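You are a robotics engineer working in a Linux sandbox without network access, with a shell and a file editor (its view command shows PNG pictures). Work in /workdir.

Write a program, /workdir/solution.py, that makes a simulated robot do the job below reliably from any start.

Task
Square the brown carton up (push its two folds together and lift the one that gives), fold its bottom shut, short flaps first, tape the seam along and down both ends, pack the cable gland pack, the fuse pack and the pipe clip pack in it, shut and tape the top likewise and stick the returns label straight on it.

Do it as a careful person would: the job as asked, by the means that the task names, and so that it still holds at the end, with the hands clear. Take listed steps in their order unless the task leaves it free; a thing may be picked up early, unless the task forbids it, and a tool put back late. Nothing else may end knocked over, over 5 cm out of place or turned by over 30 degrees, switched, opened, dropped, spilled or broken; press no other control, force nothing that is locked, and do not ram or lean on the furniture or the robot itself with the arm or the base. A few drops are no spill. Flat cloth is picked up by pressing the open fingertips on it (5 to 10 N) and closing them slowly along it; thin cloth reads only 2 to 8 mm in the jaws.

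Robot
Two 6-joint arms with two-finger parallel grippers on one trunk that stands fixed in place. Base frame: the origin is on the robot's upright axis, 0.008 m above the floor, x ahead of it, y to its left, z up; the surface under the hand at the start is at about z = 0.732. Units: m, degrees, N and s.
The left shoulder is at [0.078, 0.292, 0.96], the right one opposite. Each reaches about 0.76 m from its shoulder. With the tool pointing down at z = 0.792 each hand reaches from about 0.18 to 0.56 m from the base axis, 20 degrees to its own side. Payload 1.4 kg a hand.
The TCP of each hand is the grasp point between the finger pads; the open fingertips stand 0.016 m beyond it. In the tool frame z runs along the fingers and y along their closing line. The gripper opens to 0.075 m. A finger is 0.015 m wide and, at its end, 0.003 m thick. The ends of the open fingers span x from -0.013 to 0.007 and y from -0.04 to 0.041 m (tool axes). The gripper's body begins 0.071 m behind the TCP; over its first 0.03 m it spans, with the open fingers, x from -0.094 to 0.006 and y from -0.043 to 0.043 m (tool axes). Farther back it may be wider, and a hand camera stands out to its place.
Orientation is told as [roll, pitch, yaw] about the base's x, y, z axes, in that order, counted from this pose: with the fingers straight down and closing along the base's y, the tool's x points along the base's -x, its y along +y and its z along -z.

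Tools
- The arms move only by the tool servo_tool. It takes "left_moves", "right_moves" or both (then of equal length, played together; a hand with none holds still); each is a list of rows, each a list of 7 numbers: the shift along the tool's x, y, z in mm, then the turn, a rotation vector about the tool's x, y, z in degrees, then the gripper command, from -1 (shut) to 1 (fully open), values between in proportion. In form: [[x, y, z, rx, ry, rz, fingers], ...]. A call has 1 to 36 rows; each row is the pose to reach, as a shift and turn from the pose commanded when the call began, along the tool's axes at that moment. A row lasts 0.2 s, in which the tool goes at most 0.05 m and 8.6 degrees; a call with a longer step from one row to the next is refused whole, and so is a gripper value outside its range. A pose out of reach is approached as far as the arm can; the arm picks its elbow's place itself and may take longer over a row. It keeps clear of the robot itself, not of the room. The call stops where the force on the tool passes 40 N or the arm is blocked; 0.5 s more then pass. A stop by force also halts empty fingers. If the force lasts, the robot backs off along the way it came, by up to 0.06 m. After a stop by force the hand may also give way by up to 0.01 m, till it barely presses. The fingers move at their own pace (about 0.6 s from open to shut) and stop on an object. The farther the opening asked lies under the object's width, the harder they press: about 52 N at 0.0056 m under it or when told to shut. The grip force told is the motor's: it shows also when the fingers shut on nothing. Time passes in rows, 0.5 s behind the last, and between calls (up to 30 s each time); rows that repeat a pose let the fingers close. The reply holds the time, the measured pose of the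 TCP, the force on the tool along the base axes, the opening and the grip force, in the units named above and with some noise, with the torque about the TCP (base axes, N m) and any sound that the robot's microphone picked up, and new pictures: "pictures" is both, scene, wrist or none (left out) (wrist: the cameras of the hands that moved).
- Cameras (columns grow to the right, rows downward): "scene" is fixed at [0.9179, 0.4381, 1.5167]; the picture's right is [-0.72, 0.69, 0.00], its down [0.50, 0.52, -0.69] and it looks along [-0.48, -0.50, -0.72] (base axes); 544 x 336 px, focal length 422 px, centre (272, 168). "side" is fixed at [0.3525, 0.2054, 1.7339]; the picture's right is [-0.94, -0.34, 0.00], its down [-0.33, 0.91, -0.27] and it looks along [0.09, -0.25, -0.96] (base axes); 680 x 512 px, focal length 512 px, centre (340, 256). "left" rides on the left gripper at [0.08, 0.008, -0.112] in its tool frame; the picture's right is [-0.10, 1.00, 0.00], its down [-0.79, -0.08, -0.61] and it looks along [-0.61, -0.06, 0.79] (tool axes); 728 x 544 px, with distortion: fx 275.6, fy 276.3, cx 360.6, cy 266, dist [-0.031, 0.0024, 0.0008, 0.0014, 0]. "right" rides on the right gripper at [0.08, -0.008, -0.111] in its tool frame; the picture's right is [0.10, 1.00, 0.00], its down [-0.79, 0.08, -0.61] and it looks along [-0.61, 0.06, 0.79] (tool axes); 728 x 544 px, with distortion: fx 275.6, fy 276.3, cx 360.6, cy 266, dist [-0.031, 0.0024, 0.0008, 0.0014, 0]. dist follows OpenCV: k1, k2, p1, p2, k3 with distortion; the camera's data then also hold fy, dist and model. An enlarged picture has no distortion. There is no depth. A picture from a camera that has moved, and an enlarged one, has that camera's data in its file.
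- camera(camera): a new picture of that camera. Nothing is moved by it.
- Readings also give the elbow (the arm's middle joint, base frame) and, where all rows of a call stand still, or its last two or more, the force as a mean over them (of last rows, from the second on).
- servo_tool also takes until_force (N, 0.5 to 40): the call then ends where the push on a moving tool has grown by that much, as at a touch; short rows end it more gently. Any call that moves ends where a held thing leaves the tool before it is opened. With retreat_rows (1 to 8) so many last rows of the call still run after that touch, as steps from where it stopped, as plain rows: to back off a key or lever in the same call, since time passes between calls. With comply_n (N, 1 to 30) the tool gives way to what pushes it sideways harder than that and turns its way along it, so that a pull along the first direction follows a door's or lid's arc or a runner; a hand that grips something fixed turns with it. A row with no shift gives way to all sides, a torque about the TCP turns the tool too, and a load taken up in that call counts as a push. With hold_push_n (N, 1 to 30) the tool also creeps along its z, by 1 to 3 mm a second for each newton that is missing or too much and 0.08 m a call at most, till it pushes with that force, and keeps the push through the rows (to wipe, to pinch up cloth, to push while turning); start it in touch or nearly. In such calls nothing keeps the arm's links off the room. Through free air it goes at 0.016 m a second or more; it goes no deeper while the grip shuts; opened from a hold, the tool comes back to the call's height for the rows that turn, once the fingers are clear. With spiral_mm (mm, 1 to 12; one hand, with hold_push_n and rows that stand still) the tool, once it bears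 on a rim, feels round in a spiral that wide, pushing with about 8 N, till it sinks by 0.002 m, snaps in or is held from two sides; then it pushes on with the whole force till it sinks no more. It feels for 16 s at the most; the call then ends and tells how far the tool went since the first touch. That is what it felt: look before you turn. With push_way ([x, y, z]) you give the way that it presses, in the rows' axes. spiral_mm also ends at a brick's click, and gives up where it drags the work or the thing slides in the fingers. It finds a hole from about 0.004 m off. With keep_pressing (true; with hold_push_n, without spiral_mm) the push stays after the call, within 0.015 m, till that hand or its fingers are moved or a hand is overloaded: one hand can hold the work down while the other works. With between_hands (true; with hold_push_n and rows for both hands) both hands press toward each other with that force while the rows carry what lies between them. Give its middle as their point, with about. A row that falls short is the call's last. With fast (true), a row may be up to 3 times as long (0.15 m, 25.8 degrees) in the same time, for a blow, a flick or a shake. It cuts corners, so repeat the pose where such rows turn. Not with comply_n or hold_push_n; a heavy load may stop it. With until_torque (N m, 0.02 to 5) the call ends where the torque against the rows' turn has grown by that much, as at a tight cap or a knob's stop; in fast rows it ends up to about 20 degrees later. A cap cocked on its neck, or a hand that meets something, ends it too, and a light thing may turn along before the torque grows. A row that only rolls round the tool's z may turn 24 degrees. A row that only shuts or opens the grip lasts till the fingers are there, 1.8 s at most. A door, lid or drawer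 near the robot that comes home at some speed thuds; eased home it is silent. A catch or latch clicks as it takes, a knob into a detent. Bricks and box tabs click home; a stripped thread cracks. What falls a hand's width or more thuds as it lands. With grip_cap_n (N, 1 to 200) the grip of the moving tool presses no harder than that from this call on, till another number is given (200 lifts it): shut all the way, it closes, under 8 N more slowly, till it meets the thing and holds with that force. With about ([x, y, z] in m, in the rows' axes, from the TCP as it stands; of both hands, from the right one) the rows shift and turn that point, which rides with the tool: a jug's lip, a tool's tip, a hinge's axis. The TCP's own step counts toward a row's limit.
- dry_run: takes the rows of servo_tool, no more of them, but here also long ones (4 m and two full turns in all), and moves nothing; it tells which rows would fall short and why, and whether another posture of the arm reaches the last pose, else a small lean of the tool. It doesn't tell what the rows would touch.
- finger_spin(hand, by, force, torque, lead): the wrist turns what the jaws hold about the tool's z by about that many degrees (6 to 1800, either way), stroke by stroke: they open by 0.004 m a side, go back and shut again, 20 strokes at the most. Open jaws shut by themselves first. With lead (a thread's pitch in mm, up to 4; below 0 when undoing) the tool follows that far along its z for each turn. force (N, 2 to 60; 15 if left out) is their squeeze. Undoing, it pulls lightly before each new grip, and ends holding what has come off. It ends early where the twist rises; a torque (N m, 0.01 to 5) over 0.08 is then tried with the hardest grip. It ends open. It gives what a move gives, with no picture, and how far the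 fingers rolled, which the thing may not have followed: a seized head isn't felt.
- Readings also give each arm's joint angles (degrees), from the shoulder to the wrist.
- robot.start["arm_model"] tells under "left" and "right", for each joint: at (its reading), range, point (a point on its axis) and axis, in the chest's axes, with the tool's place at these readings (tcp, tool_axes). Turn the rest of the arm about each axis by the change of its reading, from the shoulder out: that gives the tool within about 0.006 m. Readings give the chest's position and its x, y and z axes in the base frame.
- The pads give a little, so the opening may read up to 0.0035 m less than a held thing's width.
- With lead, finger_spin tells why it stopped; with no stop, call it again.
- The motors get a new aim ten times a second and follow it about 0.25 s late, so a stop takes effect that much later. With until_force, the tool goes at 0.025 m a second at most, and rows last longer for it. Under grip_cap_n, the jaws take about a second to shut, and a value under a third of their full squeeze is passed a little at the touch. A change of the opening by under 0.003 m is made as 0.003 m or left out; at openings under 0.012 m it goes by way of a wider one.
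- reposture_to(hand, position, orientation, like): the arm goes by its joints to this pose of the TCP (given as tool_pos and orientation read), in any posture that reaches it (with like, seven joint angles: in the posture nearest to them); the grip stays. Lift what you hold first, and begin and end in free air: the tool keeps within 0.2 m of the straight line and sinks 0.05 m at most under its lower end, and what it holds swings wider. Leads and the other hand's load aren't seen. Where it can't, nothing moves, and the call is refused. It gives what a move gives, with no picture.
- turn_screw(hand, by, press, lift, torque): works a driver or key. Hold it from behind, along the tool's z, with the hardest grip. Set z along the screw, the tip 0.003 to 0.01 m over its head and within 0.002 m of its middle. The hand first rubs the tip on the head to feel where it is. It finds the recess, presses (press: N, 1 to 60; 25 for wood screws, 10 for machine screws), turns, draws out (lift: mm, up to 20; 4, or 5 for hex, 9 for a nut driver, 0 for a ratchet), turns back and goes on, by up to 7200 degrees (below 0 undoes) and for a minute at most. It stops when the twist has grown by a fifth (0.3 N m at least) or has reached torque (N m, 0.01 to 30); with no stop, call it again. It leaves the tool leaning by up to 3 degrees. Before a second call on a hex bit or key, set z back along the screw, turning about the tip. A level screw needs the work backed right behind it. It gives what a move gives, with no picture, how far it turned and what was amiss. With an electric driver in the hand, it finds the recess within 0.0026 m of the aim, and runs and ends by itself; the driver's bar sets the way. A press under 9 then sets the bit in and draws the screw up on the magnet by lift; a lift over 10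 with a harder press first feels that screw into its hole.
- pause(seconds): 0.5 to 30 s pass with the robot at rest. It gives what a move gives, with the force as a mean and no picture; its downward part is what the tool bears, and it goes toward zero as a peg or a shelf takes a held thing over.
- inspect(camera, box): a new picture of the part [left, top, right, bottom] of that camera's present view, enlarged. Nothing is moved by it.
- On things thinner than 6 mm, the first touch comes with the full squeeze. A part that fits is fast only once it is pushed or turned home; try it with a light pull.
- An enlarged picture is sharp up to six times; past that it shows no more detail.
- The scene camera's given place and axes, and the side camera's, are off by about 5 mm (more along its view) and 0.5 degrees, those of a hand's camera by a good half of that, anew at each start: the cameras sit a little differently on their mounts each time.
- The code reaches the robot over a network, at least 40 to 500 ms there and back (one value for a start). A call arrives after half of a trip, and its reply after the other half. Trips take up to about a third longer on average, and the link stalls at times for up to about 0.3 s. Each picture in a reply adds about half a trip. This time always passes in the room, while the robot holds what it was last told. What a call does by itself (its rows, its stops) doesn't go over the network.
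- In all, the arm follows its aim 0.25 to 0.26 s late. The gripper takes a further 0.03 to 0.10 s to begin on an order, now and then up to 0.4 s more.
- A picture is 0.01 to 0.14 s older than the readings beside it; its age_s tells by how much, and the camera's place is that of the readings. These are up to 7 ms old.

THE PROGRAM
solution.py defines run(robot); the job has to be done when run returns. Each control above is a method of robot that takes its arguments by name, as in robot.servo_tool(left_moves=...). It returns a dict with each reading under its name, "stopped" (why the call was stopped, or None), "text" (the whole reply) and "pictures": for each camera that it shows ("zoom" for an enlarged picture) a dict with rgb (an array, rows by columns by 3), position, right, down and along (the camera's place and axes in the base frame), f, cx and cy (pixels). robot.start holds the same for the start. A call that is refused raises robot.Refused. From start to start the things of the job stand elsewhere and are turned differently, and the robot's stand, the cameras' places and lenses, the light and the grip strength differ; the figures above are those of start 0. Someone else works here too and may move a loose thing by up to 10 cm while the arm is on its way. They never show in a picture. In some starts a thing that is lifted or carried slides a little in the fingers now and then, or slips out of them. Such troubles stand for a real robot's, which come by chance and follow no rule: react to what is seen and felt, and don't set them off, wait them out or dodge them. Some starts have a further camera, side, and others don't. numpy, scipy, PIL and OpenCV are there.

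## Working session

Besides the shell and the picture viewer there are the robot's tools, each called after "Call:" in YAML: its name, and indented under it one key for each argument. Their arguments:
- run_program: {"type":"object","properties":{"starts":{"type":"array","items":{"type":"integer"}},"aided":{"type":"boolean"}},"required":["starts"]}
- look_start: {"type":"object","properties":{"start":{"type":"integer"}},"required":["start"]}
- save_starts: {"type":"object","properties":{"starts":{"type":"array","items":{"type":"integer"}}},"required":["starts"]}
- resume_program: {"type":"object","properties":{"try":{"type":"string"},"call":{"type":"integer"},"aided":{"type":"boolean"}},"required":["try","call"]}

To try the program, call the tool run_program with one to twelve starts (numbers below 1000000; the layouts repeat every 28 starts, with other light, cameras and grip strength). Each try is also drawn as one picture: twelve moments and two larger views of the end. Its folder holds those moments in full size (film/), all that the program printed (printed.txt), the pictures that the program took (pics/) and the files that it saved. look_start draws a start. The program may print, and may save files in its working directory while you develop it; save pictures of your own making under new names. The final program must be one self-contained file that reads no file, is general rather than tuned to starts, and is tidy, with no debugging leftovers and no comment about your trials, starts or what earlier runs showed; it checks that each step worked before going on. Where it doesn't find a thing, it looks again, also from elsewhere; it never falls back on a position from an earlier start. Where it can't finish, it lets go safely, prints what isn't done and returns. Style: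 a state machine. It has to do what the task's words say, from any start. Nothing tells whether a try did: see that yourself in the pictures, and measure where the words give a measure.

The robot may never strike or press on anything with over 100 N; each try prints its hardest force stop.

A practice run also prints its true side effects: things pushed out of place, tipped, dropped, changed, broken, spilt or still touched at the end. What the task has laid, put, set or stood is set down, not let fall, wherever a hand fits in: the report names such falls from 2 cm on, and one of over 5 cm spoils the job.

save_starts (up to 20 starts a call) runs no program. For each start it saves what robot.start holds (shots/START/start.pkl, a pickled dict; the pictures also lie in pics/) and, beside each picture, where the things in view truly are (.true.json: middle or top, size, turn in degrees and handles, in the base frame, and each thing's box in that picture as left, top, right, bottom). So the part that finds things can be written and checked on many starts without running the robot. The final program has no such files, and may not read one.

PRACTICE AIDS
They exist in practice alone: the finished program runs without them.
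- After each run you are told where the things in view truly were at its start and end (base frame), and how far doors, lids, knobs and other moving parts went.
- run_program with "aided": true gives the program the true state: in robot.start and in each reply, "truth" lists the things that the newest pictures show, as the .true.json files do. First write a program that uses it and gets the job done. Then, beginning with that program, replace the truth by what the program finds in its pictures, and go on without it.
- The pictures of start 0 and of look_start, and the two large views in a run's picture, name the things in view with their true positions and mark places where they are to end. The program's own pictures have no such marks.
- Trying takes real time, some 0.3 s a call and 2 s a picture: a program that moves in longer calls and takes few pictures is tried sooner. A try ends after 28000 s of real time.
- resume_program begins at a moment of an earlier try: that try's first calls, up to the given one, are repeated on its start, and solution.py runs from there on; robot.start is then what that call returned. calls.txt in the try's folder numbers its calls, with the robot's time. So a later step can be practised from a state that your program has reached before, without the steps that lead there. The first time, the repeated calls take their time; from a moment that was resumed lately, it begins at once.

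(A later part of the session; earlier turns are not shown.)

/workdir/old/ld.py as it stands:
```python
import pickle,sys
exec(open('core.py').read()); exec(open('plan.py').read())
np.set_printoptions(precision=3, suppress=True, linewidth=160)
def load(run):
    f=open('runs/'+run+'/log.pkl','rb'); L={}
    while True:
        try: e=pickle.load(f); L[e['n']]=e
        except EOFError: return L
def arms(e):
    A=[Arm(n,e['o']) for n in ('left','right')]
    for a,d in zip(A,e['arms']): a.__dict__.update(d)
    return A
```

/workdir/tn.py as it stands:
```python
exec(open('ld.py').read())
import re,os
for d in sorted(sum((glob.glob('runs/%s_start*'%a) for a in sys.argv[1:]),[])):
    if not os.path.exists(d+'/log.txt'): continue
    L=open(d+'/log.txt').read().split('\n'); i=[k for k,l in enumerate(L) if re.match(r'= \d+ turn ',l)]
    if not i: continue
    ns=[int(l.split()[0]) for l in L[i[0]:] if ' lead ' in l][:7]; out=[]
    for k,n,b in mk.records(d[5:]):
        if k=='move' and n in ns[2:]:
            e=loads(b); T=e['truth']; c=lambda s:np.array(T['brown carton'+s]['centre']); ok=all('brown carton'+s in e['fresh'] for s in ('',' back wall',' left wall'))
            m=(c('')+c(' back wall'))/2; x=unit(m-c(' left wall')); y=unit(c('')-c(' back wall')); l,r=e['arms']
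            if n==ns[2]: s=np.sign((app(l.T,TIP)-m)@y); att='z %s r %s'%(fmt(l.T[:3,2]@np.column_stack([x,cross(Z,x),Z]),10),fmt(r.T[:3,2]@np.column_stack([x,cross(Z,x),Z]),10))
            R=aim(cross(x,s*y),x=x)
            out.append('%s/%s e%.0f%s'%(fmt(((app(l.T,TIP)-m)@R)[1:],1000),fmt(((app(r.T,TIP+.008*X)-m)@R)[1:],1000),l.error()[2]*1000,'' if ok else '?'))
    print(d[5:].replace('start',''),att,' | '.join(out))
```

Call:
run_program:
  starts: [449,450,451,452,453,454,455,456]
  aided: true

```text
start 449: the program ran to its end; ended at 1171 s after 815 calls; force stops 0; side effects: none; picture: runs/174_start449/film.png
truly, at the start (base frame, m): brown carton middle [0.519, -0.1, 0.739], turned -66.0 degrees; cable gland pack middle [0.437, 0.109, 0.757], turned -149.0 degrees; brown carton inside top [0.478, -0.118, 0.816], turned -66.0 degrees; fuse pack middle [0.676, 0.097, 0.747], turned 1.0 degrees; pipe clip pack middle [0.403, 0.278, 0.756], turned -82.0 degrees; returns label middle [0.557, 0.235, 0.813], turned -76.0 degrees; brown carton left bottom flap middle [0.427, -0.102, 0.746], turned to 0.0 degrees (shut 90.0, open 0.0); brown carton front bottom flap middle [0.437, -0.135, 0.739], turned to 0.0 degrees (shut 90.0, open 0.0); label feeder middle [0.583, 0.241, 0.775], turned -76.0 degrees; brown carton left wall middle [0.505, -0.068, 0.746], turned to 2.0 degrees (shut 90.0, open 0.0); brown carton back bottom flap middle [0.498, -0.273, 0.748], turned to 0.0 degrees (shut 90.0, open 0.0); brown carton left top flap middle [0.583, -0.034, 0.746], turned to 0.0 degrees (shut 90.0, open 0.0); brown carton back wall middle [0.579, -0.237, 0.748], turned to 178.0 degrees (shut 90.0, open 0.0); brown carton front top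 flap middle [0.6, -0.064, 0.739], turned to 0.0 degrees (shut 90.0, open 0.0); brown carton back top flap middle [0.66, -0.201, 0.748], turned to 0.0 degrees (shut 90.0, open 0.0)
truly, at the end (base frame, m): brown carton middle [0.537, -0.021, 0.79], turned -40.0 degrees; cable gland pack middle [0.551, -0.081, 0.764], turned 140.0 degrees; brown carton inside top [0.488, -0.08, 0.745], turned -40.0 degrees; fuse pack middle [0.537, -0.121, 0.794], turned -41.0 degrees; pipe clip pack middle [0.505, -0.135, 0.763], turned -39.0 degrees; returns label middle [0.518, -0.053, 0.842], turned -130.0 degrees; brown carton back top flap middle [0.467, -0.113, 0.84], turned to 90.2 degrees (shut 90.0, open 0.0); brown carton back wall middle [0.442, -0.142, 0.79], turned to 92.0 degrees (shut 90.0, open 0.0); brown carton left top flap middle [0.434, -0.033, 0.837], turned to 90.0 degrees (shut 90.0, open 0.0); brown carton right top flap middle [0.545, -0.13, 0.837], turned to 90.0 degrees (shut 90.0, open 0.0); brown carton front top flap middle [0.512, -0.05, 0.84], turned to 90.3 degrees (shut 90.0, open 0.0); brown carton back bottom flap middle [0.467, -0.113, 0.739], turned to 90.0 degrees (shut 90.0, open 0.0); brown carton left wall middle [0.404, -0.01, 0.79], turned to 88.0 degrees (shut 90.0, open 0.0); brown carton right wall middle [0.575, -0.153, 0.79], turned to 88.0 degrees (shut 90.0, open 0.0); label feeder middle [0.583, 0.241, 0.775], turned -76.0 degrees; brown carton left bottom flap middle [0.434, -0.033, 0.743], turned to 89.7 degrees (shut 90.0, open 0.0)
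truly, parts that move: brown carton left bottom flap turns from 90 (shut) to 0 (open) degrees: 0 at the start, 0 to 114.5 on the way, 89.7 at the end; brown carton front bottom flap turns from 90 (shut) to 0 (open) degrees: 0 at the start, 0 to 90.3 on the way, 90 at the end; brown carton left wall turns from 90 (shut) to 0 (open) degrees: 2 at the start, 2 to 135 on the way, 88 at the end; brown carton back bottom flap turns from 90 (shut) to 0 (open) degrees: 0 at the start, -7.3 to 90.3 on the way, 90 at the end; brown carton left top flap turns from 90 (shut) to 0 (open) degrees: 0 at the start, 0 to 115.1 on the way, 90 at the end; brown carton back wall turns from 90 (shut) to 0 (open) degrees: 178 at the start, 45 to 178 on the way, 92 at the end; brown carton front top flap turns from 90 (shut) to 0 (open) degrees: 0 at the start, -8.6 to 90.3 on the way, 90.3 at the end; brown carton back top flap turns from 90 (shut) to 0 (open) degrees: 0 at the start, -1.5 to 90.3 on the way, 90.2 at the end

start 450: the program ran to its end; ended at 975 s after 727 calls; force stops 0; side effects: none; picture: runs/174_start450/film.png
truly, at the start (base frame, m): brown carton middle [0.43, -0.155, 0.744], turned -107.0 degrees; cable gland pack middle [0.368, 0.135, 0.762], turned -97.0 degrees; brown carton inside top [0.387, -0.142, 0.82], turned -107.0 degrees; fuse pack middle [0.414, 0.031, 0.752], turned 171.0 degrees; pipe clip pack middle [0.374, 0.286, 0.761], turned -104.0 degrees; returns label middle [0.582, 0.178, 0.817], turned -85.0 degrees; brown carton back bottom flap middle [0.3, -0.272, 0.753], turned to 0.0 degrees (shut 90.0, open 0.0); brown carton back wall middle [0.385, -0.298, 0.753], turned to 178.0 degrees (shut 90.0, open 0.0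); brown carton front bottom flap middle [0.345, -0.129, 0.744], turned to 0.0 degrees (shut 90.0, open 0.0); brown carton left bottom flap middle [0.359, -0.096, 0.75], turned to 0.0 degrees (shut 90.0, open 0.0); brown carton left wall middle [0.44, -0.122, 0.75], turned to 2.0 degrees (shut 90.0, open 0.0); brown carton back top flap middle [0.469, -0.325, 0.753], turned to 0.0 degrees (shut 90.0, open 0.0); brown carton front top flap middle [0.514, -0.182, 0.744], turned to 0.0 degrees (shut 90.0, open 0.0); brown carton left top flap middle [0.521, -0.147, 0.75], turned to 0.0 degrees (shut 90.0, open 0.0); label feeder middle [0.607, 0.18, 0.779], turned -85.0 degrees; blue tape gun middle [0.421, -0.545, 0.771], turned -12.0 degrees
truly, at the end (base frame, m): brown carton middle [0.487, -0.027, 0.794], turned -44.0 degrees; cable gland pack middle [0.492, -0.085, 0.769], turned -45.0 degrees; brown carton inside top [0.434, -0.083, 0.75], turned -44.0 degrees; fuse pack middle [0.471, -0.12, 0.798], turned 135.0 degrees; pipe clip pack middle [0.448, -0.139, 0.768], turned 139.0 degrees; returns label middle [0.458, -0.057, 0.847], turned -134.0 degrees; brown carton back top flap middle [0.411, -0.114, 0.845], turned to 90.2 degrees (shut 90.0, open 0.0); brown carton back wall middle [0.385, -0.142, 0.794], turned to 92.1 degrees (shut 90.0, open 0.0); brown carton right top flap middle [0.488, -0.136, 0.841], turned to 90.0 degrees (shut 90.0, open 0.0); brown carton left top flap middle [0.384, -0.033, 0.841], turned to 90.0 degrees (shut 90.0, open 0.0); brown carton front top flap middle [0.461, -0.055, 0.845], turned to 90.3 degrees (shut 90.0, open 0.0); brown carton right wall middle [0.517, -0.162, 0.794], turned to 87.9 degrees (shut 90.0, open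 0.0); brown carton back bottom flap middle [0.411, -0.114, 0.744], turned to 90.0 degrees (shut 90.0, open 0.0); brown carton left wall middle [0.355, -0.007, 0.794], turned to 87.9 degrees (shut 90.0, open 0.0); brown carton left bottom flap middle [0.384, -0.033, 0.747], turned to 89.7 degrees (shut 90.0, open 0.0); blue tape gun middle [0.43, -0.549, 0.771], turned -12.0 degrees
truly, parts that move: brown carton back bottom flap turns from 90 (shut) to 0 (open) degrees: 0 at the start, -7.6 to 90.3 on the way, 90 at the end; brown carton back wall turns from 90 (shut) to 0 (open) degrees: 178 at the start, 45 to 178 on the way, 92.1 at the end; brown carton front bottom flap turns from 90 (shut) to 0 (open) degrees: 0 at the start, -2.4 to 90.3 on the way, 90 at the end; brown carton left bottom flap turns from 90 (shut) to 0 (open) degrees: 0 at the start, 0 to 116 on the way, 89.7 at the end; brown carton left wall turns from 90 (shut) to 0 (open) degrees: 2 at the start, 2 to 135 on the way, 87.9 at the end; brown carton back top flap turns from 90 (shut) to 0 (open) degrees: 0 at the start, -0.5 to 90.3 on the way, 90.2 at the end; brown carton front top flap turns from 90 (shut) to 0 (open) degrees: 0 at the start, -7.9 to 90.3 on the way, 90.3 at the end; brown carton left top flap turns from 90 (shut) to 0 (open) degrees: 0 at the start, 0 to 116.7 on the way, 90 at the end

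start 451: the program ran to its end; ended at 1196 s after 755 calls; force stops 0; side effects: none; picture: runs/174_start451/film.png
truly, at the start (base frame, m): brown carton middle [0.524, -0.245, 0.744], turned -118.0 degrees; cable gland pack middle [0.476, 0.131, 0.762], turned 18.0 degrees; brown carton inside top [0.484, -0.224, 0.82], turned -118.0 degrees; fuse pack middle [0.309, -0.086, 0.752], turned -89.0 degrees; pipe clip pack middle [0.457, 0.026, 0.761], turned -88.0 degrees; returns label middle [0.585, 0.075, 0.817], turned -93.0 degrees; brown carton back bottom flap middle [0.376, -0.337, 0.753], turned to 0.0 degrees (shut 90.0, open 0.0); brown carton right bottom flap middle [0.363, -0.37, 0.746], turned to -0.0 degrees (shut 90.0, open 0.0); brown carton front bottom flap middle [0.445, -0.204, 0.744], turned to 0.0 degrees (shut 90.0, open 0.0); brown carton left bottom flap middle [0.465, -0.174, 0.75], turned to 0.0 degrees (shut 90.0, open 0.0); brown carton back wall middle [0.454, -0.378, 0.753], turned to 178.0 degrees (shut 90.0, open 0.0); brown carton right wall middle [0.438, -0.409, 0.746], turned to 2.0 degrees (shut 90.0, open 0.0); brown carton left wall middle [0.54, -0.214, 0.75], turned to 2.0 degrees (shut 90.0, open 0.0); brown carton back top flap middle [0.533, -0.419, 0.753], turned to 0.0 degrees (shut 90.0, open 0.0); brown carton right top flap middle [0.514, -0.448, 0.746], turned to -0.0 degrees (shut 90.0, open 0.0); brown carton front top flap middle [0.603, -0.286, 0.744], turned to 0.0 degrees (shut 90.0, open 0.0)
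truly, at the end (base frame, m): brown carton middle [0.488, -0.045, 0.794], turned -44.0 degrees; cable gland pack middle [0.497, -0.108, 0.769], turned -52.0 degrees; brown carton inside top [0.435, -0.101, 0.75], turned -44.0 degrees; fuse pack middle [0.478, -0.137, 0.799], turned -46.0 degrees; pipe clip pack middle [0.449, -0.158, 0.768], turned -45.0 degrees; returns label middle [0.468, -0.08, 0.847], turned -132.0 degrees; brown carton back top flap middle [0.412, -0.133, 0.845], turned to 90.2 degrees (shut 90.0, open 0.0); brown carton back wall middle [0.386, -0.16, 0.794], turned to 92.1 degrees (shut 90.0, open 0.0); brown carton right top flap middle [0.49, -0.155, 0.841], turned to 90.0 degrees (shut 90.0, open 0.0); brown carton left top flap middle [0.385, -0.051, 0.841], turned to 90.0 degrees (shut 90.0, open 0.0); brown carton front top flap middle [0.462, -0.073, 0.845], turned to 90.3 degrees (shut 90.0, open 0.0); brown carton right wall middle [0.518, -0.18, 0.794], turned to 87.9 degrees (shut 90.0, open 0.0); brown carton back bottom flap middle [0.412, -0.133, 0.744], turned to 90.0 degrees (shut 90.0, open 0.0); brown carton left wall middle [0.356, -0.026, 0.794], turned to 87.9 degrees (shut 90.0, open 0.0); brown carton left bottom flap middle [0.385, -0.051, 0.747], turned to 89.7 degrees (shut 90.0, open 0.0); brown carton front bottom flap middle [0.462, -0.073, 0.744], turned to 90.0 degrees (shut 90.0, open 0.0)
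truly, parts that move: brown carton back bottom flap turns from 90 (shut) to 0 (open) degrees: 0 at the start, -13.7 to 90.3 on the way, 90 at the end; brown carton right bottom flap turns from 90 (shut) to 0 (open) degrees: -0 at the start, -0 to 114.8 on the way, 89.7 at the end; brown carton front bottom flap turns from 90 (shut) to 0 (open) degrees: 0 at the start, -1.7 to 90.3 on the way, 90 at the end; brown carton left bottom flap turns from 90 (shut) to 0 (open) degrees: 0 at the start, -0.1 to 117.9 on the way, 89.7 at the end; brown carton back wall turns from 90 (shut) to 0 (open) degrees: 178 at the start, 45 to 178 on the way, 92.1 at the end; brown carton right wall turns from 90 (shut) to 0 (open) degrees: 2 at the start, 2 to 135 on the way, 87.9 at the end; brown carton left wall turns from 90 (shut) to 0 (open) degrees: 2 at the start, 2 to 135 on the way, 87.9 at the end; brown carton back top flap turns from 90 (shut) to 0 (open) degrees: 0 at the start, -0.1 to 90.3 on the way, 90.2 at the end

start 452: the program ran to its end; ended at 1179 s after 881 calls; force stops 0; side effects: none; picture: runs/174_start452/film.png
truly, at the start (base frame, m): brown carton middle [0.506, -0.135, 0.733], turned -99.0 degrees; cable gland pack middle [0.426, 0.119, 0.751], turned -104.0 degrees; brown carton inside top [0.462, -0.129, 0.81], turned -99.0 degrees; fuse pack middle [0.558, 0.279, 0.741], turned 93.0 degrees; pipe clip pack middle [0.435, 0.22, 0.75], turned 162.0 degrees; returns label middle [0.623, 0.134, 0.806], turned -97.0 degrees; brown carton front bottom flap middle [0.418, -0.122, 0.733], turned to 0.0 degrees (shut 90.0, open 0.0); brown carton left bottom flap middle [0.427, -0.088, 0.739], turned to 0.0 degrees (shut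 90.0, open 0.0); brown carton back bottom flap middle [0.395, -0.27, 0.742], turned to 0.0 degrees (shut 90.0, open 0.0); brown carton left wall middle [0.511, -0.101, 0.739], turned to 2.0 degrees (shut 90.0, open 0.0); brown carton back wall middle [0.483, -0.283, 0.742], turned to 178.0 degrees (shut 90.0, open 0.0); brown carton left top flap middle [0.595, -0.113, 0.739], turned to 0.0 degrees (shut 90.0, open 0.0); brown carton front top flap middle [0.594, -0.149, 0.733], turned to 0.0 degrees (shut 90.0, open 0.0); brown carton back top flap middle [0.571, -0.297, 0.742], turned to 0.0 degrees (shut 90.0, open 0.0)
truly, at the end (base frame, m): brown carton middle [0.49, -0.034, 0.783], turned -42.0 degrees; cable gland pack middle [0.495, -0.092, 0.758], turned -48.0 degrees; brown carton inside top [0.439, -0.091, 0.739], turned -42.0 degrees; fuse pack middle [0.475, -0.125, 0.788], turned 136.0 degrees; pipe clip pack middle [0.45, -0.144, 0.757], turned 139.0 degrees; returns label middle [0.461, -0.063, 0.837], turned -132.0 degrees; brown carton back top flap middle [0.416, -0.123, 0.834], turned to 90.2 degrees (shut 90.0, open 0.0); brown carton back wall middle [0.391, -0.151, 0.783], turned to 92.0 degrees (shut 90.0, open 0.0); brown carton right top flap middle [0.494, -0.143, 0.83], turned to 90.0 degrees (shut 90.0, open 0.0); brown carton left top flap middle [0.387, -0.042, 0.83], turned to 90.0 degrees (shut 90.0, open 0.0); brown carton front top flap middle [0.464, -0.062, 0.834], turned to 90.3 degrees (shut 90.0, open 0.0); brown carton right wall middle [0.523, -0.168, 0.783], turned to 88.0 degrees (shut 90.0, open 0.0); brown carton back bottom flap middle [0.416, -0.123, 0.733], turned to 90.0 degrees (shut 90.0, open 0.0); brown carton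 left wall middle [0.358, -0.017, 0.783], turned to 88.0 degrees (shut 90.0, open 0.0); brown carton left bottom flap middle [0.387, -0.042, 0.737], turned to 89.7 degrees (shut 90.0, open 0.0); blue tape gun middle [0.497, -0.522, 0.76], turned 0.0 degrees
truly, parts that move: brown carton front bottom flap turns from 90 (shut) to 0 (open) degrees: 0 at the start, 0 to 90.3 on the way, 90 at the end; brown carton left bottom flap turns from 90 (shut) to 0 (open) degrees: 0 at the start, -0.8 to 114.8 on the way, 89.7 at the end; brown carton back bottom flap turns from 90 (shut) to 0 (open) degrees: 0 at the start, -7.3 to 90.3 on the way, 90 at the end; brown carton left wall turns from 90 (shut) to 0 (open) degrees: 2 at the start, 2 to 135 on the way, 88 at the end; brown carton back wall turns from 90 (shut) to 0 (open) degrees: 178 at the start, 45 to 178 on the way, 92 at the end; brown carton left top flap turns from 90 (shut) to 0 (open) degrees: 0 at the start, -0.1 to 116.6 on the way, 90 at the end; brown carton front top flap turns from 90 (shut) to 0 (open) degrees: 0 at the start, -7.8 to 90.3 on the way, 90.3 at the end; brown carton back top flap turns from 90 (shut) to 0 (open) degrees: 0 at the start, -0.5 to 90.3 on the way, 90.2 at the end

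start 453: the program ran to its end; ended at 1262 s after 872 calls; force stops 0; side effects: none; picture: runs/174_start453/film.png
truly, at the start (base frame, m): brown carton middle [0.491, -0.109, 0.737], turned -91.0 degrees; cable gland pack middle [0.472, 0.134, 0.755], turned -115.0 degrees; brown carton inside top [0.446, -0.108, 0.813], turned -91.0 degrees; fuse pack middle [0.538, 0.291, 0.745], turned -139.0 degrees; pipe clip pack middle [0.41, 0.299, 0.754], turned 146.0 degrees; returns label middle [0.645, 0.103, 0.81], turned -100.0 degrees; brown carton front bottom flap middle [0.402, -0.107, 0.737], turned to 0.0 degrees (shut 90.0, open 0.0); brown carton left bottom flap middle [0.406, -0.072, 0.743], turned to 0.0 degrees (shut 90.0, open 0.0); brown carton back bottom flap middle [0.399, -0.257, 0.746], turned to 0.0 degrees (shut 90.0, open 0.0); brown carton left wall middle [0.491, -0.073, 0.743], turned to 2.0 degrees (shut 90.0, open 0.0); brown carton right bottom flap middle [0.402, -0.292, 0.739], turned to -0.0 degrees (shut 90.0, open 0.0); brown carton back wall middle [0.488, -0.258, 0.746], turned to 178.0 degrees (shut 90.0, open 0.0); brown carton right wall middle [0.487, -0.294, 0.739], turned to 2.0 degrees (shut 90.0, open 0.0); brown carton left top flap middle [0.576, -0.075, 0.743], turned to 0.0 degrees (shut 90.0, open 0.0); brown carton front top flap middle [0.579, -0.11, 0.737], turned to 0.0 degrees (shut 90.0, open 0.0); brown carton back top flap middle [0.577, -0.26, 0.746], turned to 0.0 degrees (shut 90.0, open 0.0)
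truly, at the end (base frame, m): brown carton middle [0.5, -0.035, 0.787], turned -44.0 degrees; cable gland pack middle [0.51, -0.093, 0.762], turned -51.0 degrees; brown carton inside top [0.447, -0.09, 0.743], turned -44.0 degrees; fuse pack middle [0.485, -0.125, 0.791], turned 134.0 degrees; pipe clip pack middle [0.458, -0.145, 0.761], turned 141.0 degrees; returns label middle [0.473, -0.066, 0.84], turned -133.0 degrees; brown carton back top flap middle [0.424, -0.122, 0.838], turned to 90.2 degrees (shut 90.0, open 0.0); brown carton back wall middle [0.398, -0.149, 0.787], turned to 92.1 degrees (shut 90.0, open 0.0); brown carton right top flap middle [0.501, -0.144, 0.834], turned to 90.0 degrees (shut 90.0, open 0.0); brown carton left top flap middle [0.397, -0.04, 0.834], turned to 90.0 degrees (shut 90.0, open 0.0); brown carton front top flap middle [0.474, -0.062, 0.838], turned to 90.3 degrees (shut 90.0, open 0.0); brown carton right wall middle [0.53, -0.17, 0.787], turned to 87.9 degrees (shut 90.0, open 0.0); brown carton back bottom flap middle [0.424, -0.122, 0.737], turned to 90.0 degrees (shut 90.0, open 0.0); brown carton left wall middle [0.368, -0.015, 0.787], turned to 87.9 degrees (shut 90.0, open 0.0); brown carton left bottom flap middle [0.397, -0.04, 0.74], turned to 89.7 degrees (shut 90.0, open 0.0); brown carton front bottom flap middle [0.474, -0.062, 0.737], turned to 90.0 degrees (shut 90.0, open 0.0)
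truly, parts that move: brown carton front bottom flap turns from 90 (shut) to 0 (open) degrees: 0 at the start, -2.6 to 90.3 on the way, 90 at the end; brown carton left bottom flap turns from 90 (shut) to 0 (open) degrees: 0 at the start, 0 to 113 on the way, 89.7 at the end; brown carton back bottom flap turns from 90 (shut) to 0 (open) degrees: 0 at the start, -8.2 to 90.3 on the way, 90 at the end; brown carton left wall turns from 90 (shut) to 0 (open) degrees: 2 at the start, 2 to 135 on the way, 87.9 at the end; brown carton right bottom flap turns from 90 (shut) to 0 (open) degrees: -0 at the start, -0 to 116.1 on the way, 89.7 at the end; brown carton back wall turns from 90 (shut) to 0 (open) degrees: 178 at the start, 45 to 178 on the way, 92.1 at the end; brown carton right wall turns from 90 (shut) to 0 (open) degrees: 2 at the start, 2 to 135 on the way, 87.9 at the end; brown carton left top flap turns from 90 (shut) to 0 (open) degrees: 0 at the start, 0 to 116.1 on the way, 90 at the end

start 454: the program ran to its end; ended at 1603 s after 1119 calls; force stops 0; side effects: none; picture: runs/174_start454/film.png
truly, at the start (base frame, m): brown carton middle [0.315, -0.141, 0.75], turned -139.0 degrees; cable gland pack middle [0.383, 0.107, 0.768], turned -81.0 degrees; brown carton inside top [0.286, -0.108, 0.826], turned -139.0 degrees; fuse pack middle [0.493, 0.05, 0.758], turned -87.0 degrees; pipe clip pack middle [0.618, 0.135, 0.767], turned -108.0 degrees; returns label middle [0.623, -0.066, 0.823], turned -108.0 degrees; brown carton left wall middle [0.342, -0.119, 0.756], turned to 2.0 degrees (shut 90.0, open 0.0); brown carton back wall middle [0.201, -0.239, 0.759], turned to 178.0 degrees (shut 90.0, open 0.0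); brown carton left top flap middle [0.397, -0.183, 0.756], turned to 0.0 degrees (shut 90.0, open 0.0); brown carton front top flap middle [0.373, -0.209, 0.75], turned to 0.0 degrees (shut 90.0, open 0.0); brown carton left bottom flap middle [0.286, -0.054, 0.756], turned to 0.0 degrees (shut 90.0, open 0.0); brown carton front bottom flap middle [0.257, -0.074, 0.75], turned to 0.0 degrees (shut 90.0, open 0.0); brown carton back top flap middle [0.259, -0.306, 0.759], turned to 0.0 degrees (shut 90.0, open 0.0); brown carton back bottom flap middle [0.143, -0.171, 0.759], turned to 0.0 degrees (shut 90.0, open 0.0); blue tape gun middle [0.203, -0.498, 0.777], turned -9.0 degrees; label feeder middle [0.648, -0.074, 0.785], turned -108.0 degrees
truly, at the end (base frame, m): brown carton middle [0.456, -0.079, 0.8], turned -44.0 degrees; cable gland pack middle [0.461, -0.135, 0.775], turned -51.0 degrees; brown carton inside top [0.403, -0.135, 0.756], turned -44.0 degrees; fuse pack middle [0.44, -0.169, 0.804], turned -45.0 degrees; pipe clip pack middle [0.419, -0.19, 0.774], turned 136.0 degrees; returns label middle [0.427, -0.112, 0.853], turned -134.0 degrees; brown carton back top flap middle [0.378, -0.165, 0.851], turned to 90.2 degrees (shut 90.0, open 0.0); brown carton back wall middle [0.352, -0.192, 0.8], turned to 91.2 degrees (shut 90.0, open 0.0); brown carton right top flap middle [0.457, -0.187, 0.847], turned to 90.0 degrees (shut 90.0, open 0.0); brown carton left top flap middle [0.351, -0.084, 0.847], turned to 90.0 degrees (shut 90.0, open 0.0); brown carton front top flap middle [0.43, -0.107, 0.851], turned to 90.3 degrees (shut 90.0, open 0.0); brown carton right wall middle [0.485, -0.213, 0.8], turned to 88.8 degrees (shut 90.0,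 open 0.0); brown carton back bottom flap middle [0.378, -0.165, 0.75], turned to 90.0 degrees (shut 90.0, open 0.0); brown carton left wall middle [0.323, -0.059, 0.8], turned to 88.8 degrees (shut 90.0, open 0.0); blue tape gun middle [0.208, -0.502, 0.777], turned -9.0 degrees; brown carton left bottom flap middle [0.351, -0.084, 0.753], turned to 89.7 degrees (shut 90.0, open 0.0)
truly, parts that move: brown carton left wall turns from 90 (shut) to 0 (open) degrees: 2 at the start, 2 to 135 on the way, 88.8 at the end; brown carton back wall turns from 90 (shut) to 0 (open) degrees: 178 at the start, 45 to 178 on the way, 91.2 at the end; brown carton left top flap turns from 90 (shut) to 0 (open) degrees: 0 at the start, 0 to 112.7 on the way, 90 at the end; brown carton front top flap turns from 90 (shut) to 0 (open) degrees: 0 at the start, -8.2 to 90.3 on the way, 90.3 at the end; brown carton left bottom flap turns from 90 (shut) to 0 (open) degrees: 0 at the start, 0 to 110.9 on the way, 89.7 at the end; brown carton front bottom flap turns from 90 (shut) to 0 (open) degrees: 0 at the start, -0.1 to 90.3 on the way, 90 at the end; brown carton back top flap turns from 90 (shut) to 0 (open) degrees: 0 at the start, -0.1 to 90.3 on the way, 90.2 at the end; brown carton back bottom flap turns from 90 (shut) to 0 (open) degrees: 0 at the start, -11.5 to 90.3 on the way, 90 at the end

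start 455: the program ran to its end; ended at 1011 s after 728 calls; force stops 0; side effects: none; picture: runs/174_start455/film.png
truly, at the start (base frame, m): brown carton middle [0.401, -0.127, 0.741], turned -62.0 degrees; cable gland pack middle [0.374, 0.167, 0.759], turned 176.0 degrees; brown carton inside top [0.362, -0.148, 0.818], turned -62.0 degrees; fuse pack middle [0.369, 0.064, 0.749], turned -73.0 degrees; pipe clip pack middle [0.408, 0.316, 0.758], turned -126.0 degrees; returns label middle [0.578, 0.112, 0.814], turned -60.0 degrees; brown carton left bottom flap middle [0.31, -0.136, 0.748], turned to 0.0 degrees (shut 90.0, open 0.0); brown carton front bottom flap middle [0.323, -0.169, 0.741], turned to 0.0 degrees (shut 90.0, open 0.0); brown carton left top flap middle [0.459, -0.056, 0.748], turned to 0.0 degrees (shut 90.0, open 0.0); brown carton left wall middle [0.385, -0.096, 0.748], turned to 2.0 degrees (shut 90.0, open 0.0); label feeder middle [0.6, 0.125, 0.777], turned -60.0 degrees; brown carton front top flap middle [0.48, -0.085, 0.741], turned to 0.0 degrees (shut 90.0, open 0.0); brown carton back bottom flap middle [0.395, -0.301, 0.75], turned to 0.0 degrees (shut 90.0, open 0.0); brown carton back wall middle [0.473, -0.259, 0.75], turned to 178.0 degrees (shut 90.0, open 0.0); brown carton right bottom flap middle [0.415, -0.33, 0.744], turned to -0.0 degrees (shut 90.0, open 0.0); brown carton right wall middle [0.49, -0.29, 0.744], turned to 2.0 degrees (shut 90.0, open 0.0)
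truly, at the end (base frame, m): brown carton middle [0.487, -0.044, 0.792], turned -43.0 degrees; cable gland pack middle [0.494, -0.099, 0.766], turned 129.0 degrees; brown carton inside top [0.435, -0.1, 0.747], turned -43.0 degrees; fuse pack middle [0.474, -0.136, 0.796], turned -44.0 degrees; pipe clip pack middle [0.451, -0.156, 0.765], turned 139.0 degrees; returns label middle [0.468, -0.077, 0.845], turned -132.0 degrees; brown carton back top flap middle [0.412, -0.132, 0.842], turned to 90.2 degrees (shut 90.0, open 0.0); brown carton back wall middle [0.386, -0.16, 0.792], turned to 92.0 degrees (shut 90.0, open 0.0); brown carton right top flap middle [0.49, -0.153, 0.838], turned to 90.0 degrees (shut 90.0, open 0.0); brown carton left top flap middle [0.384, -0.051, 0.838], turned to 90.0 degrees (shut 90.0, open 0.0); brown carton front top flap middle [0.461, -0.072, 0.842], turned to 90.3 degrees (shut 90.0, open 0.0); brown carton right wall middle [0.518, -0.178, 0.792], turned to 88.0 degrees (shut 90.0, open 0.0); brown carton back bottom flap middle [0.412, -0.132, 0.741], turned to 90.0 degrees (shut 90.0, open 0.0); brown carton left wall middle [0.355, -0.026, 0.792], turned to 88.0 degrees (shut 90.0, open 0.0); brown carton left bottom flap middle [0.384, -0.051, 0.745], turned to 89.7 degrees (shut 90.0, open 0.0); brown carton front bottom flap middle [0.461, -0.072, 0.741], turned to 90.0 degrees (shut 90.0, open 0.0)
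truly, parts that move: brown carton left bottom flap turns from 90 (shut) to 0 (open) degrees: 0 at the start, 0 to 118.1 on the way, 89.7 at the end; brown carton front bottom flap turns from 90 (shut) to 0 (open) degrees: 0 at the start, -1.9 to 90.3 on the way, 90 at the end; brown carton left top flap turns from 90 (shut) to 0 (open) degrees: 0 at the start, 0 to 115.1 on the way, 90 at the end; brown carton left wall turns from 90 (shut) to 0 (open) degrees: 2 at the start, 2 to 135 on the way, 88 at the end; brown carton front top flap turns from 90 (shut) to 0 (open) degrees: 0 at the start, -9.6 to 90.3 on the way, 90.3 at the end; brown carton back bottom flap turns from 90 (shut) to 0 (open) degrees: 0 at the start, -15.2 to 90.3 on the way, 90 at the end; brown carton back wall turns from 90 (shut) to 0 (open) degrees: 178 at the start, 45 to 178 on the way, 92 at the end; brown carton right bottom flap turns from 90 (shut) to 0 (open) degrees: -0 at the start, -0 to 114.9 on the way, 89.7 at the end

start 456: the program ran to its end; ended at 1044 s after 782 calls; force stops 1, the hardest at 40 N; side effects: none; picture: runs/174_start456/film.png
truly, at the start (base frame, m): brown carton middle [0.317, -0.051, 0.745], turned -118.0 degrees; cable gland pack middle [0.399, 0.15, 0.763], turned -132.0 degrees; brown carton inside top [0.278, -0.031, 0.822], turned -118.0 degrees; fuse pack middle [0.568, 0.184, 0.753], turned 9.0 degrees; pipe clip pack middle [0.551, 0.062, 0.762], turned -115.0 degrees; returns label middle [0.646, -0.006, 0.818], turned -126.0 degrees; brown carton left wall middle [0.333, -0.02, 0.752], turned to 2.0 degrees (shut 90.0, open 0.0); brown carton front top flap middle [0.396, -0.093, 0.745], turned to 0.0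 degrees (shut 90.0, open 0.0); brown carton left top flap middle [0.409, -0.06, 0.752], turned to 0.0 degrees (shut 90.0, open 0.0); brown carton back wall middle [0.248, -0.184, 0.754], turned to 178.0 degrees (shut 90.0, open 0.0); brown carton left bottom flap middle [0.258, 0.019, 0.752], turned to 0.0 degrees (shut 90.0, open 0.0); brown carton front bottom flap middle [0.238, -0.01, 0.745], turned to 0.0 degrees (shut 90.0, open 0.0); brown carton back top flap middle [0.326, -0.225, 0.754], turned to 0.0 degrees (shut 90.0, open 0.0); brown carton back bottom flap middle [0.169, -0.143, 0.754], turned to 0.0 degrees (shut 90.0, open 0.0); label feeder middle [0.667, -0.022, 0.781], turned -126.0 degrees; leaflet middle [0.613, -0.363, 0.876], turned -116.0 degrees
truly, at the end (base frame, m): brown carton middle [0.477, -0.044, 0.796], turned -46.0 degrees; cable gland pack middle [0.484, -0.107, 0.77], turned 128.0 degrees; brown carton inside top [0.422, -0.097, 0.751], turned -46.0 degrees; fuse pack middle [0.458, -0.132, 0.8], turned -48.0 degrees; pipe clip pack middle [0.429, -0.151, 0.769], turned 137.0 degrees; returns label middle [0.448, -0.078, 0.848], turned -136.0 degrees; brown carton back top flap middle [0.397, -0.126, 0.846], turned to 90.2 degrees (shut 90.0, open 0.0); brown carton back wall middle [0.369, -0.153, 0.796], turned to 91.2 degrees (shut 90.0, open 0.0); brown carton right top flap middle [0.474, -0.151, 0.843], turned to 89.9 degrees (shut 90.0, open 0.0); brown carton left top flap middle [0.372, -0.045, 0.843], turned to 89.9 degrees (shut 90.0, open 0.0); brown carton front top flap middle [0.45, -0.07, 0.846], turned to 90.0 degrees (shut 90.0, open 0.0); brown carton right wall middle [0.501, -0.178, 0.796], turned to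 88.8 degrees (shut 90.0, open 0.0); brown carton back bottom flap middle [0.397, -0.126, 0.745], turned to 90.0 degrees (shut 90.0, open 0.0); brown carton left wall middle [0.345, -0.018, 0.796], turned to 88.8 degrees (shut 90.0, open 0.0); leaflet middle [0.613, -0.363, 0.876], turned -116.0 degrees; brown carton left bottom flap middle [0.372, -0.045, 0.749], turned to 89.7 degrees (shut 90.0, open 0.0)
truly, parts that move: brown carton left wall turns from 90 (shut) to 0 (open) degrees: 2 at the start, 2 to 135 on the way, 88.8 at the end; brown carton front top flap turns from 90 (shut) to 0 (open) degrees: 0 at the start, -9.1 to 90.2 on the way, 90 at the end; brown carton left top flap turns from 90 (shut) to 0 (open) degrees: 0 at the start, 0 to 115.2 on the way, 89.9 at the end; brown carton back wall turns from 90 (shut) to 0 (open) degrees: 178 at the start, 45 to 178 on the way, 91.2 at the end; brown carton left bottom flap turns from 90 (shut) to 0 (open) degrees: 0 at the start, 0 to 115.4 on the way, 89.7 at the end; brown carton front bottom flap turns from 90 (shut) to 0 (open) degrees: 0 at the start, -0.3 to 90.3 on the way, 90 at the end; brown carton back top flap turns from 90 (shut) to 0 (open) degrees: 0 at the start, -0.4 to 90.3 on the way, 90.2 at the end; brown carton back bottom flap turns from 90 (shut) to 0 (open) degrees: 0 at the start, -11.9 to 90.3 on the way, 90 at the end
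```

```bash
cd /workdir; ./sm 174
```

```text
449: END in check_label@805 815 1694s (0 events)
450: END in check_label@717 727 1467s (0 events)
451: measure@6 !SHORT 11 left  row 17 (row 17: the arm would meet the robots body; short by 0.014 m and 9.0 degrees) | turn@371 !SOUND 387 [thud] | !reach 389 right [-10.  55.  48.  89.  21. -66.] | !SETBACK 389 the carton has slipped from between the hands [turn, lift_by_walls, lead] | END in check_label@745 755 1721s (5 events)
452: square@88 !SETBACK 99 a finger has slipped off its fold [square, prise, squeeze] | square@128 !reach 156 right [-16.  55.  51.  90.  35. -51.] | !SETBACK 179 the carton is not as it should be [square, pull_free, locate] | square@194 !reach 222 right [-17.  58.  44.  90.  38. -39.] | END in check_label@871 881 1727s (10 events)
453: start_tape@259 !STOP 260 row 23 (right hand): the held thing left the tool | !SETBACK 261 an arm has been stopped [start_tape, travel, go, move, play, play] | start_tape@343 !STOP 344 row 23 (right hand): the held thing left the tool | !SETBACK 345 an arm has been stopped [start_tape, travel, go, move, play, play] | END in check_label@862 872 1819s (4 events)
454: start_tape@284 !STOP 285 row 8 (right hand): the held thing left the tool | !SETBACK 286 an arm has been stopped [start_tape, travel, go, move, play, play] | start_tape@333 !SETBACK 371 the tape does not stick [start_tape, stick] | turn@549 !SETBACK 566 the carton has slipped from between the hands [turn, lift_by_walls, lead] | END in check_label@1109 1119 2335s (9 events)
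455: square@97 !reach 125 right [-20.  52.  54.  90.  36. -60.] | stand@129 !reach 130 right [-19.  44.  60.  90.  42. -53.] | END in check_label@718 728 1528s (2 events)
456: arrange@58 !STOP 69 row 6 (left hand): the held thing left the tool | !SETBACK 70 an arm has been stopped [arrange, put_aside, put, travel, go, move, play, play] | square@114 !STOP 123 row 2 (left hand): the force on the tool passed its limit at 40 N (the readings are from after the stop) | !SETBACK 123 an arm has been stopped [square, prise, squeeze, move, play, play] | END in check_label@772 782 1576s (4 events)
```

```bash
cd /workdir; ./lg 174_451 378 392 | cut -c1-170; echo; ./lg 174_454 556 568 | cut -c1-170; ./rips 174; python3 tn.py 174_449 174_450 174_451 174_452 174_453 174_454 174_455 174_456 2>&1 | cut -c1-200
```

```text
  378 settle l 303,-34,862 e -1,0,-3 F -1,1,1 g 0 | r 506,-226,868 e -3,2,-3 F -0,-0,-0 g 0
  379 settle l 305,-35,867 e 2,-1,2 F -2,2,2 g 0 | r 513,-230,872 e 4,-2,2 F 0,-0,0 g 0
  380 settle l 306,-35,868 e 2,-1,3 F -2,2,2 g 0 | r 507,-228,865 e -3,0,-5 F 0,-1,1 g 0
  381 lead l 321,-53,866 e -1,-1,2 F 4,-4,-3 g 0 | r 490,-211,865 e -1,-1,-5 F 0,0,1 g 0
  382 lead l 323,-54,868 e 1,-2,3 F 4,-5,-2 g 0 | r 488,-210,865 e -3,1,-5 F -2,2,1 g 0
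  383 lead l 324,-54,868 e 2,-3,3 F 8,-8,-1 g 0 | r 488,-208,866 e -4,2,-4 F -6,6,1 g 0
  384 lead l 325,-57,875 e 3,-6,7 F 5,-4,1 g 0 | r 489,-209,867 e -3,2,-6 F -8,6,2 g 0
  385 lead l 333,-39,894 e 3,-15,27 F 2,-3,2 g 0 | r 459,-219,864 e 2,-1,-10 F -6,7,2 g 0
  386 lead l 381,-8,964 e 11,-9,32 F 3,-7,-1 g 0 | r 495,-193,931 e -3,-1,-7 F -6,8,2 g 0
!SOUND 387 ['thud']
  387 lead l 370,2,970 e 0,1,1 F -1,1,0 g 0 | r 496,-193,938 e -2,-1,-5 F 0,-0,1 g 0
  388 lead l 351,30,974 e -0,-0,-0 F -4,5,3 g 0 | r 520,-223,946 e 4,-0,-2 F -1,-1,1 g 0
!reach 389 right [-10.  55.  48.  89.  21. -66.]
  389 lead l 350,30,976 e -2,-0,-2 F -3,4,3 g 0 | r 524,-224,949 e 8,-2,-3 F -3,-1,1 g 0
!SETBACK 389 the carton has slipped from between the hands ['turn:2525', 'lift_by_walls:2249', 'lead:2239']
turn: the carton has slipped from between the hands
!reach 390 right [-10.  55.  48.  89.  21. -66.]
  390 come_away l 350,30,976 e -1,0,-2 F -3,3,2 g 0 | r 524,-224,950 e 8,-2,-3 F -3,-1,1 g 0
  391 travel l 307,299,1020 e -0,-1,-2 F -0,0,2 g 0
  392 travel r 308,-301,1023 e 1,-1,1 F 0,0,-1 g 0
= 392 turn 893s wall 88 fbf=90 lbf=90 rbf=90 @453,-77,897 y-61 t180

  556 settle l 338,-13,866 e -1,0,-2 F -0,-0,0 g 0 | r 494,-247,875 e -1,0,-0 F -0,1,-1 g 0
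  557 settle l 339,-14,870 e 0,-1,1 F 0,-1,-0 g 0
  558 lead l 353,-34,869 e 1,-0,1 F 2,-3,-3 g 0 | r 482,-227,875 e 1,-0,-1 F 0,1,-1 g 0
  559 lead l 354,-35,870 e 2,-1,2 F 2,-3,-1 g 0 | r 479,-225,875 e -2,1,-1 F -1,3,-1 g 0
  560 lead l 355,-36,872 e 3,-2,3 F 6,-10,-1 g 0 | r 477,-223,875 e -4,3,0 F -5,8,-0 g 0
  561 lead l 357,-37,881 e 4,-2,10 F 6,-9,-1 g 0 | r 478,-224,877 e -3,3,-1 F -6,8,0 g 0
  562 lead l 294,-83,899 e 8,-9,27 F 4,-7,-0 g 0 | r 411,-269,874 e -1,-2,-4 F -6,8,2 g 0
  563 lead l 334,-59,968 e 8,-11,32 F 4,-7,-1 g 0 | r 450,-244,938 e -2,-1,-5 F -5,9,2 g 0
  564 lead l 325,-49,976 e -1,-1,2 F -1,2,1 g 0 | r 450,-243,947 e -2,-1,-1 F 1,1,1 g 0
  565 lead l 306,-18,979 e -1,1,0 F -3,4,2 g 0 | r 468,-273,951 e -3,-1,-1 F 1,-0,1 g 0
  566 lead l 307,-18,982 e -1,1,-1 F -1,2,1 g 0 | r 470,-273,953 e -0,-1,-4 F -0,-0,1 g 0
!SETBACK 566 the carton has slipped from between the hands ['turn:2525', 'lift_by_walls:2249', 'lead:2239']
turn: the carton has slipped from between the hands
  567 come_away l 307,-18,982 e -1,1,-1 F -2,2,2 g 0 | r 470,-273,953 e -0,-1,-4 F -0,-0,1 g 0
  568 travel l 306,301,1020 e -2,1,-2 F -0,0,2 g 0
174_449  s294:..RRR......R.RR f313:RRRRRRRRR.......RRR...<snap343> s675:..RRR......R.RR f694:RRRRRRRRR.......R.RR...<snap725>
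174_450  s284:..RRR......R.RR f303:RRRR.RRRRR......RRR...<snap333> s596:..RRR......RRR f614:RRRRRRRRR.......R.RR...<snap645>
174_451  s306:..RRR......R.RR f325:R.R.RRRRR.RR.......RRR...<snap358> s615:..RRR......R......R.R f640:R.R.RRR.RR.RR.......RRR...<snap674>
174_452  s416:..RRR......R.RR f435:RRRRRRRRR.......RRR...<snap465> s749:..RRR......R.RR f768:RRRRRRRRR......RRR...<snap797>
174_453  s259:! s343:! s433:..RRR......R.RR f452:R.RRRRRRRR.......RRR...<snap483> s739:..RRR......R.RR f759:R.RRRR.R.RRR.......RRR...<snap792>
174_454  s284:! s333:....................................! s461:..RRR......RRR f480:RRRRRRRRR.......RRR...<snap510> s967:..RRR......RRR f985:RRRRRRRRR.......RRR...<snap1015>
174_455  s282:..RRR......RRR f300:RRRRRRRRR.......RRR...<snap330> s597:..RRR......RRR f615:RRRRRRRRR......RRR...<snap644>
174_456  s325:..RRR......RRR f343:RRRRRRRRR.......RRR...<snap373> s634:..RRR......RR................. f668:R.RRR.RRRRR.......RRR...<snap700>
```

```bash
cd /workdir; ./lg 174_452 88 100 | cut -c1-170; ./lg 174_452 150 194 | cut -c1-170 | grep -v "carton 0.0"; echo; ./lg 174_456 114 126 | cut -c1-170
```

```text
~ 88 carton True 4 share 0.93 ('460,-142', -88) ('458,-65,733', -88.0)
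= 88 square 251s wall 2  @460,-140,738 y-88 t0
  89 travel l 459,57,775 e -0,-2,1 F -0,1,1 g 0
  90 travel r 474,-344,778 e 2,1,1 F -0,-0,-0 g 11
~ 94 carton True 4 share 0.88 ('460,-141', -88) ('458,-65,733', -88.0)
  95 squeeze l 459,58,735 e -1,-1,0 F -0,0,0 g 0 | r 471,-344,736 e -0,1,-1 F -0,-0,-1 g 11
  96 squeeze l 455,61,729 e -4,2,-6 F 0,0,-3 g 0 | r 471,-344,735 e -0,0,-2 F -0,-0,-3 g 11
  97 squeeze l 455,17,743 e -5,-33,8 F 1,-2,-1 g 0 | r 463,-307,738 e -8,29,0 F -1,2,1 g 11
  98 squeeze l 455,-5,749 e -4,-56,15 F 0,-1,-1 g 0 | r 450,-279,742 e -21,56,5 F -0,0,0 g 11
  99 squeeze l 455,-17,754 e -5,-67,20 F 0,-1,-1 g 0 | r 445,-263,776 e -26,72,19 F -0,-0,2 g 11
!SETBACK 99 a finger has slipped off its fold ['square:2155', 'prise:2142', 'squeeze:2134']
square: a finger has slipped off its fold
  100 come_away l 464,33,739 e 4,-17,4 F 0,2,-1 g 0 | r 467,-332,757 e -4,3,-0 F 0,-1,1 g 11
  150 squeeze l 443,-37,897 e 5,-15,17 F -0,-1,0 g 0 | r 465,-147,893 e -9,14,8 F -0,2,-1 g 25
  152 squeeze l 434,-13,823 e 2,-11,9 F 0,1,0 g 0 | r 471,-172,882 e -8,8,-2 F -0,-1,0 g 25
  153 squeeze l 444,-22,780 e 13,-25,49 F 2,-2,-9 g 0 | r 481,-196,875 e -2,-3,-9 F 0,1,-0 g 25
  154 squeeze l 445,-18,773 e 14,-21,42 F 1,-2,-9 g 0 | r 484,-215,880 e -5,0,-5 F 0,-1,1 g 25
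  155 squeeze l 446,-5,758 e 17,-18,32 F -0,1,-6 g 0 | r 496,-246,888 e -1,-0,-1 F -0,-0,0 g 25
!reach 156 right [-16.  55.  51.  90.  35. -51.]
  156 let_go l 416,40,766 e -5,-3,1 F -0,1,1 g 0 | r 490,-286,915 e -2,1,-2 F -1,-1,1 g 25
  161 pull_free r 487,-212,882 e -1,-1,-3 F -0,0,0 g 25
  162 travel l 460,-130,927 e -1,-2,-2 F -1,1,1 g 0
  163 pull_free l 435,-102,834 e -26,26,-54 F 0,0,-1 g 0
  164 pull_free l 418,-50,826 e -30,29,-54 F -0,1,3 g 0 | r 479,-268,923 e -2,2,1 F -1,-1,-0 g 25
  165 pull_free l 461,-125,919 e -0,3,-10 F -1,1,2 g 0
  170 travel l 409,-83,952 e -1,1,-3 F -0,1,1 g 0
  175 travel r 429,-206,927 e 0,-1,-1 F 0,0,-1 g 25
!SETBACK 179 the carton is not as it should be ['square:2162', 'pull_free:2182', 'locate:1935']
square: the carton is not as it should be
  180 come_away l 409,-83,951 e -1,1,-3 F -0,1,1 g 0 | r 429,-205,927 e 0,-1,-1 F 0,0,-1 g 25
  181 travel l 305,301,1023 e -2,1,1 F -0,0,-1 g 0
  182 travel r 303,-301,1021 e -4,-1,-1 F -0,-0,1 g 0
= 182 arrange 398s wall 3  @478,-137,739 y-82 t0
~ 194 carton True 4 share 0.86 ('479,-140', -82) ('467,-63,733', -82.0)
= 194 square 411s wall 3  @478,-137,739 y-82 t0

~ 114 pipe clip pack True 3 share 0.99 ('522,322', -60) ('530,325,762', 120.0)
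= 114 square 265s wall 2  @391,-162,750 y-115 t0
  115 travel l 468,16,789 e 0,2,-2 F -0,-1,-2 g 0
  116 travel r 302,-352,792 e 1,1,-1 F -0,-1,3 g 11
~ 120 carton True 4 share 0.98 ('381,-166', -115) ('422,-94,745', -115.0)
  121 squeeze l 469,14,752 e 1,0,1 F -0,-1,-2 g 0 | r 300,-353,752 e -1,0,-1 F 0,1,-1 g 11
  122 squeeze l 467,19,745 e -1,5,-6 F -0,-1,-4 g 0 | r 298,-355,749 e -3,-1,-4 F 0,1,-3 g 11
!STOP 123 stopped in row 2 (left hand): the force on the tool passed its limit at 40 N (the readings are from after the stop); the commanded pose is now the mea
!SETBACK 123 an arm has been stopped ['square:2155', 'prise:2141', 'squeeze:2132', 'move:399', 'play:2840', 'play:445']
square: an arm has been stopped
  124 come_away l 460,6,747 e -0,0,-0 F 0,-0,-0 g 0 | r 302,-340,751 e 0,0,0 F -0,0,-0 g 11
  125 retrace l 460,6,747 e -0,0,-0 F 0,-0,-0 g 0 | r 302,-340,751 e 0,0,0 F -0,0,-0 g 11
  126 retrace l 465,12,753 e -3,-2,2 F 1,1,0 g 0 | r 300,-349,756 e -0,4,3 F -1,-2,1 g 11
```

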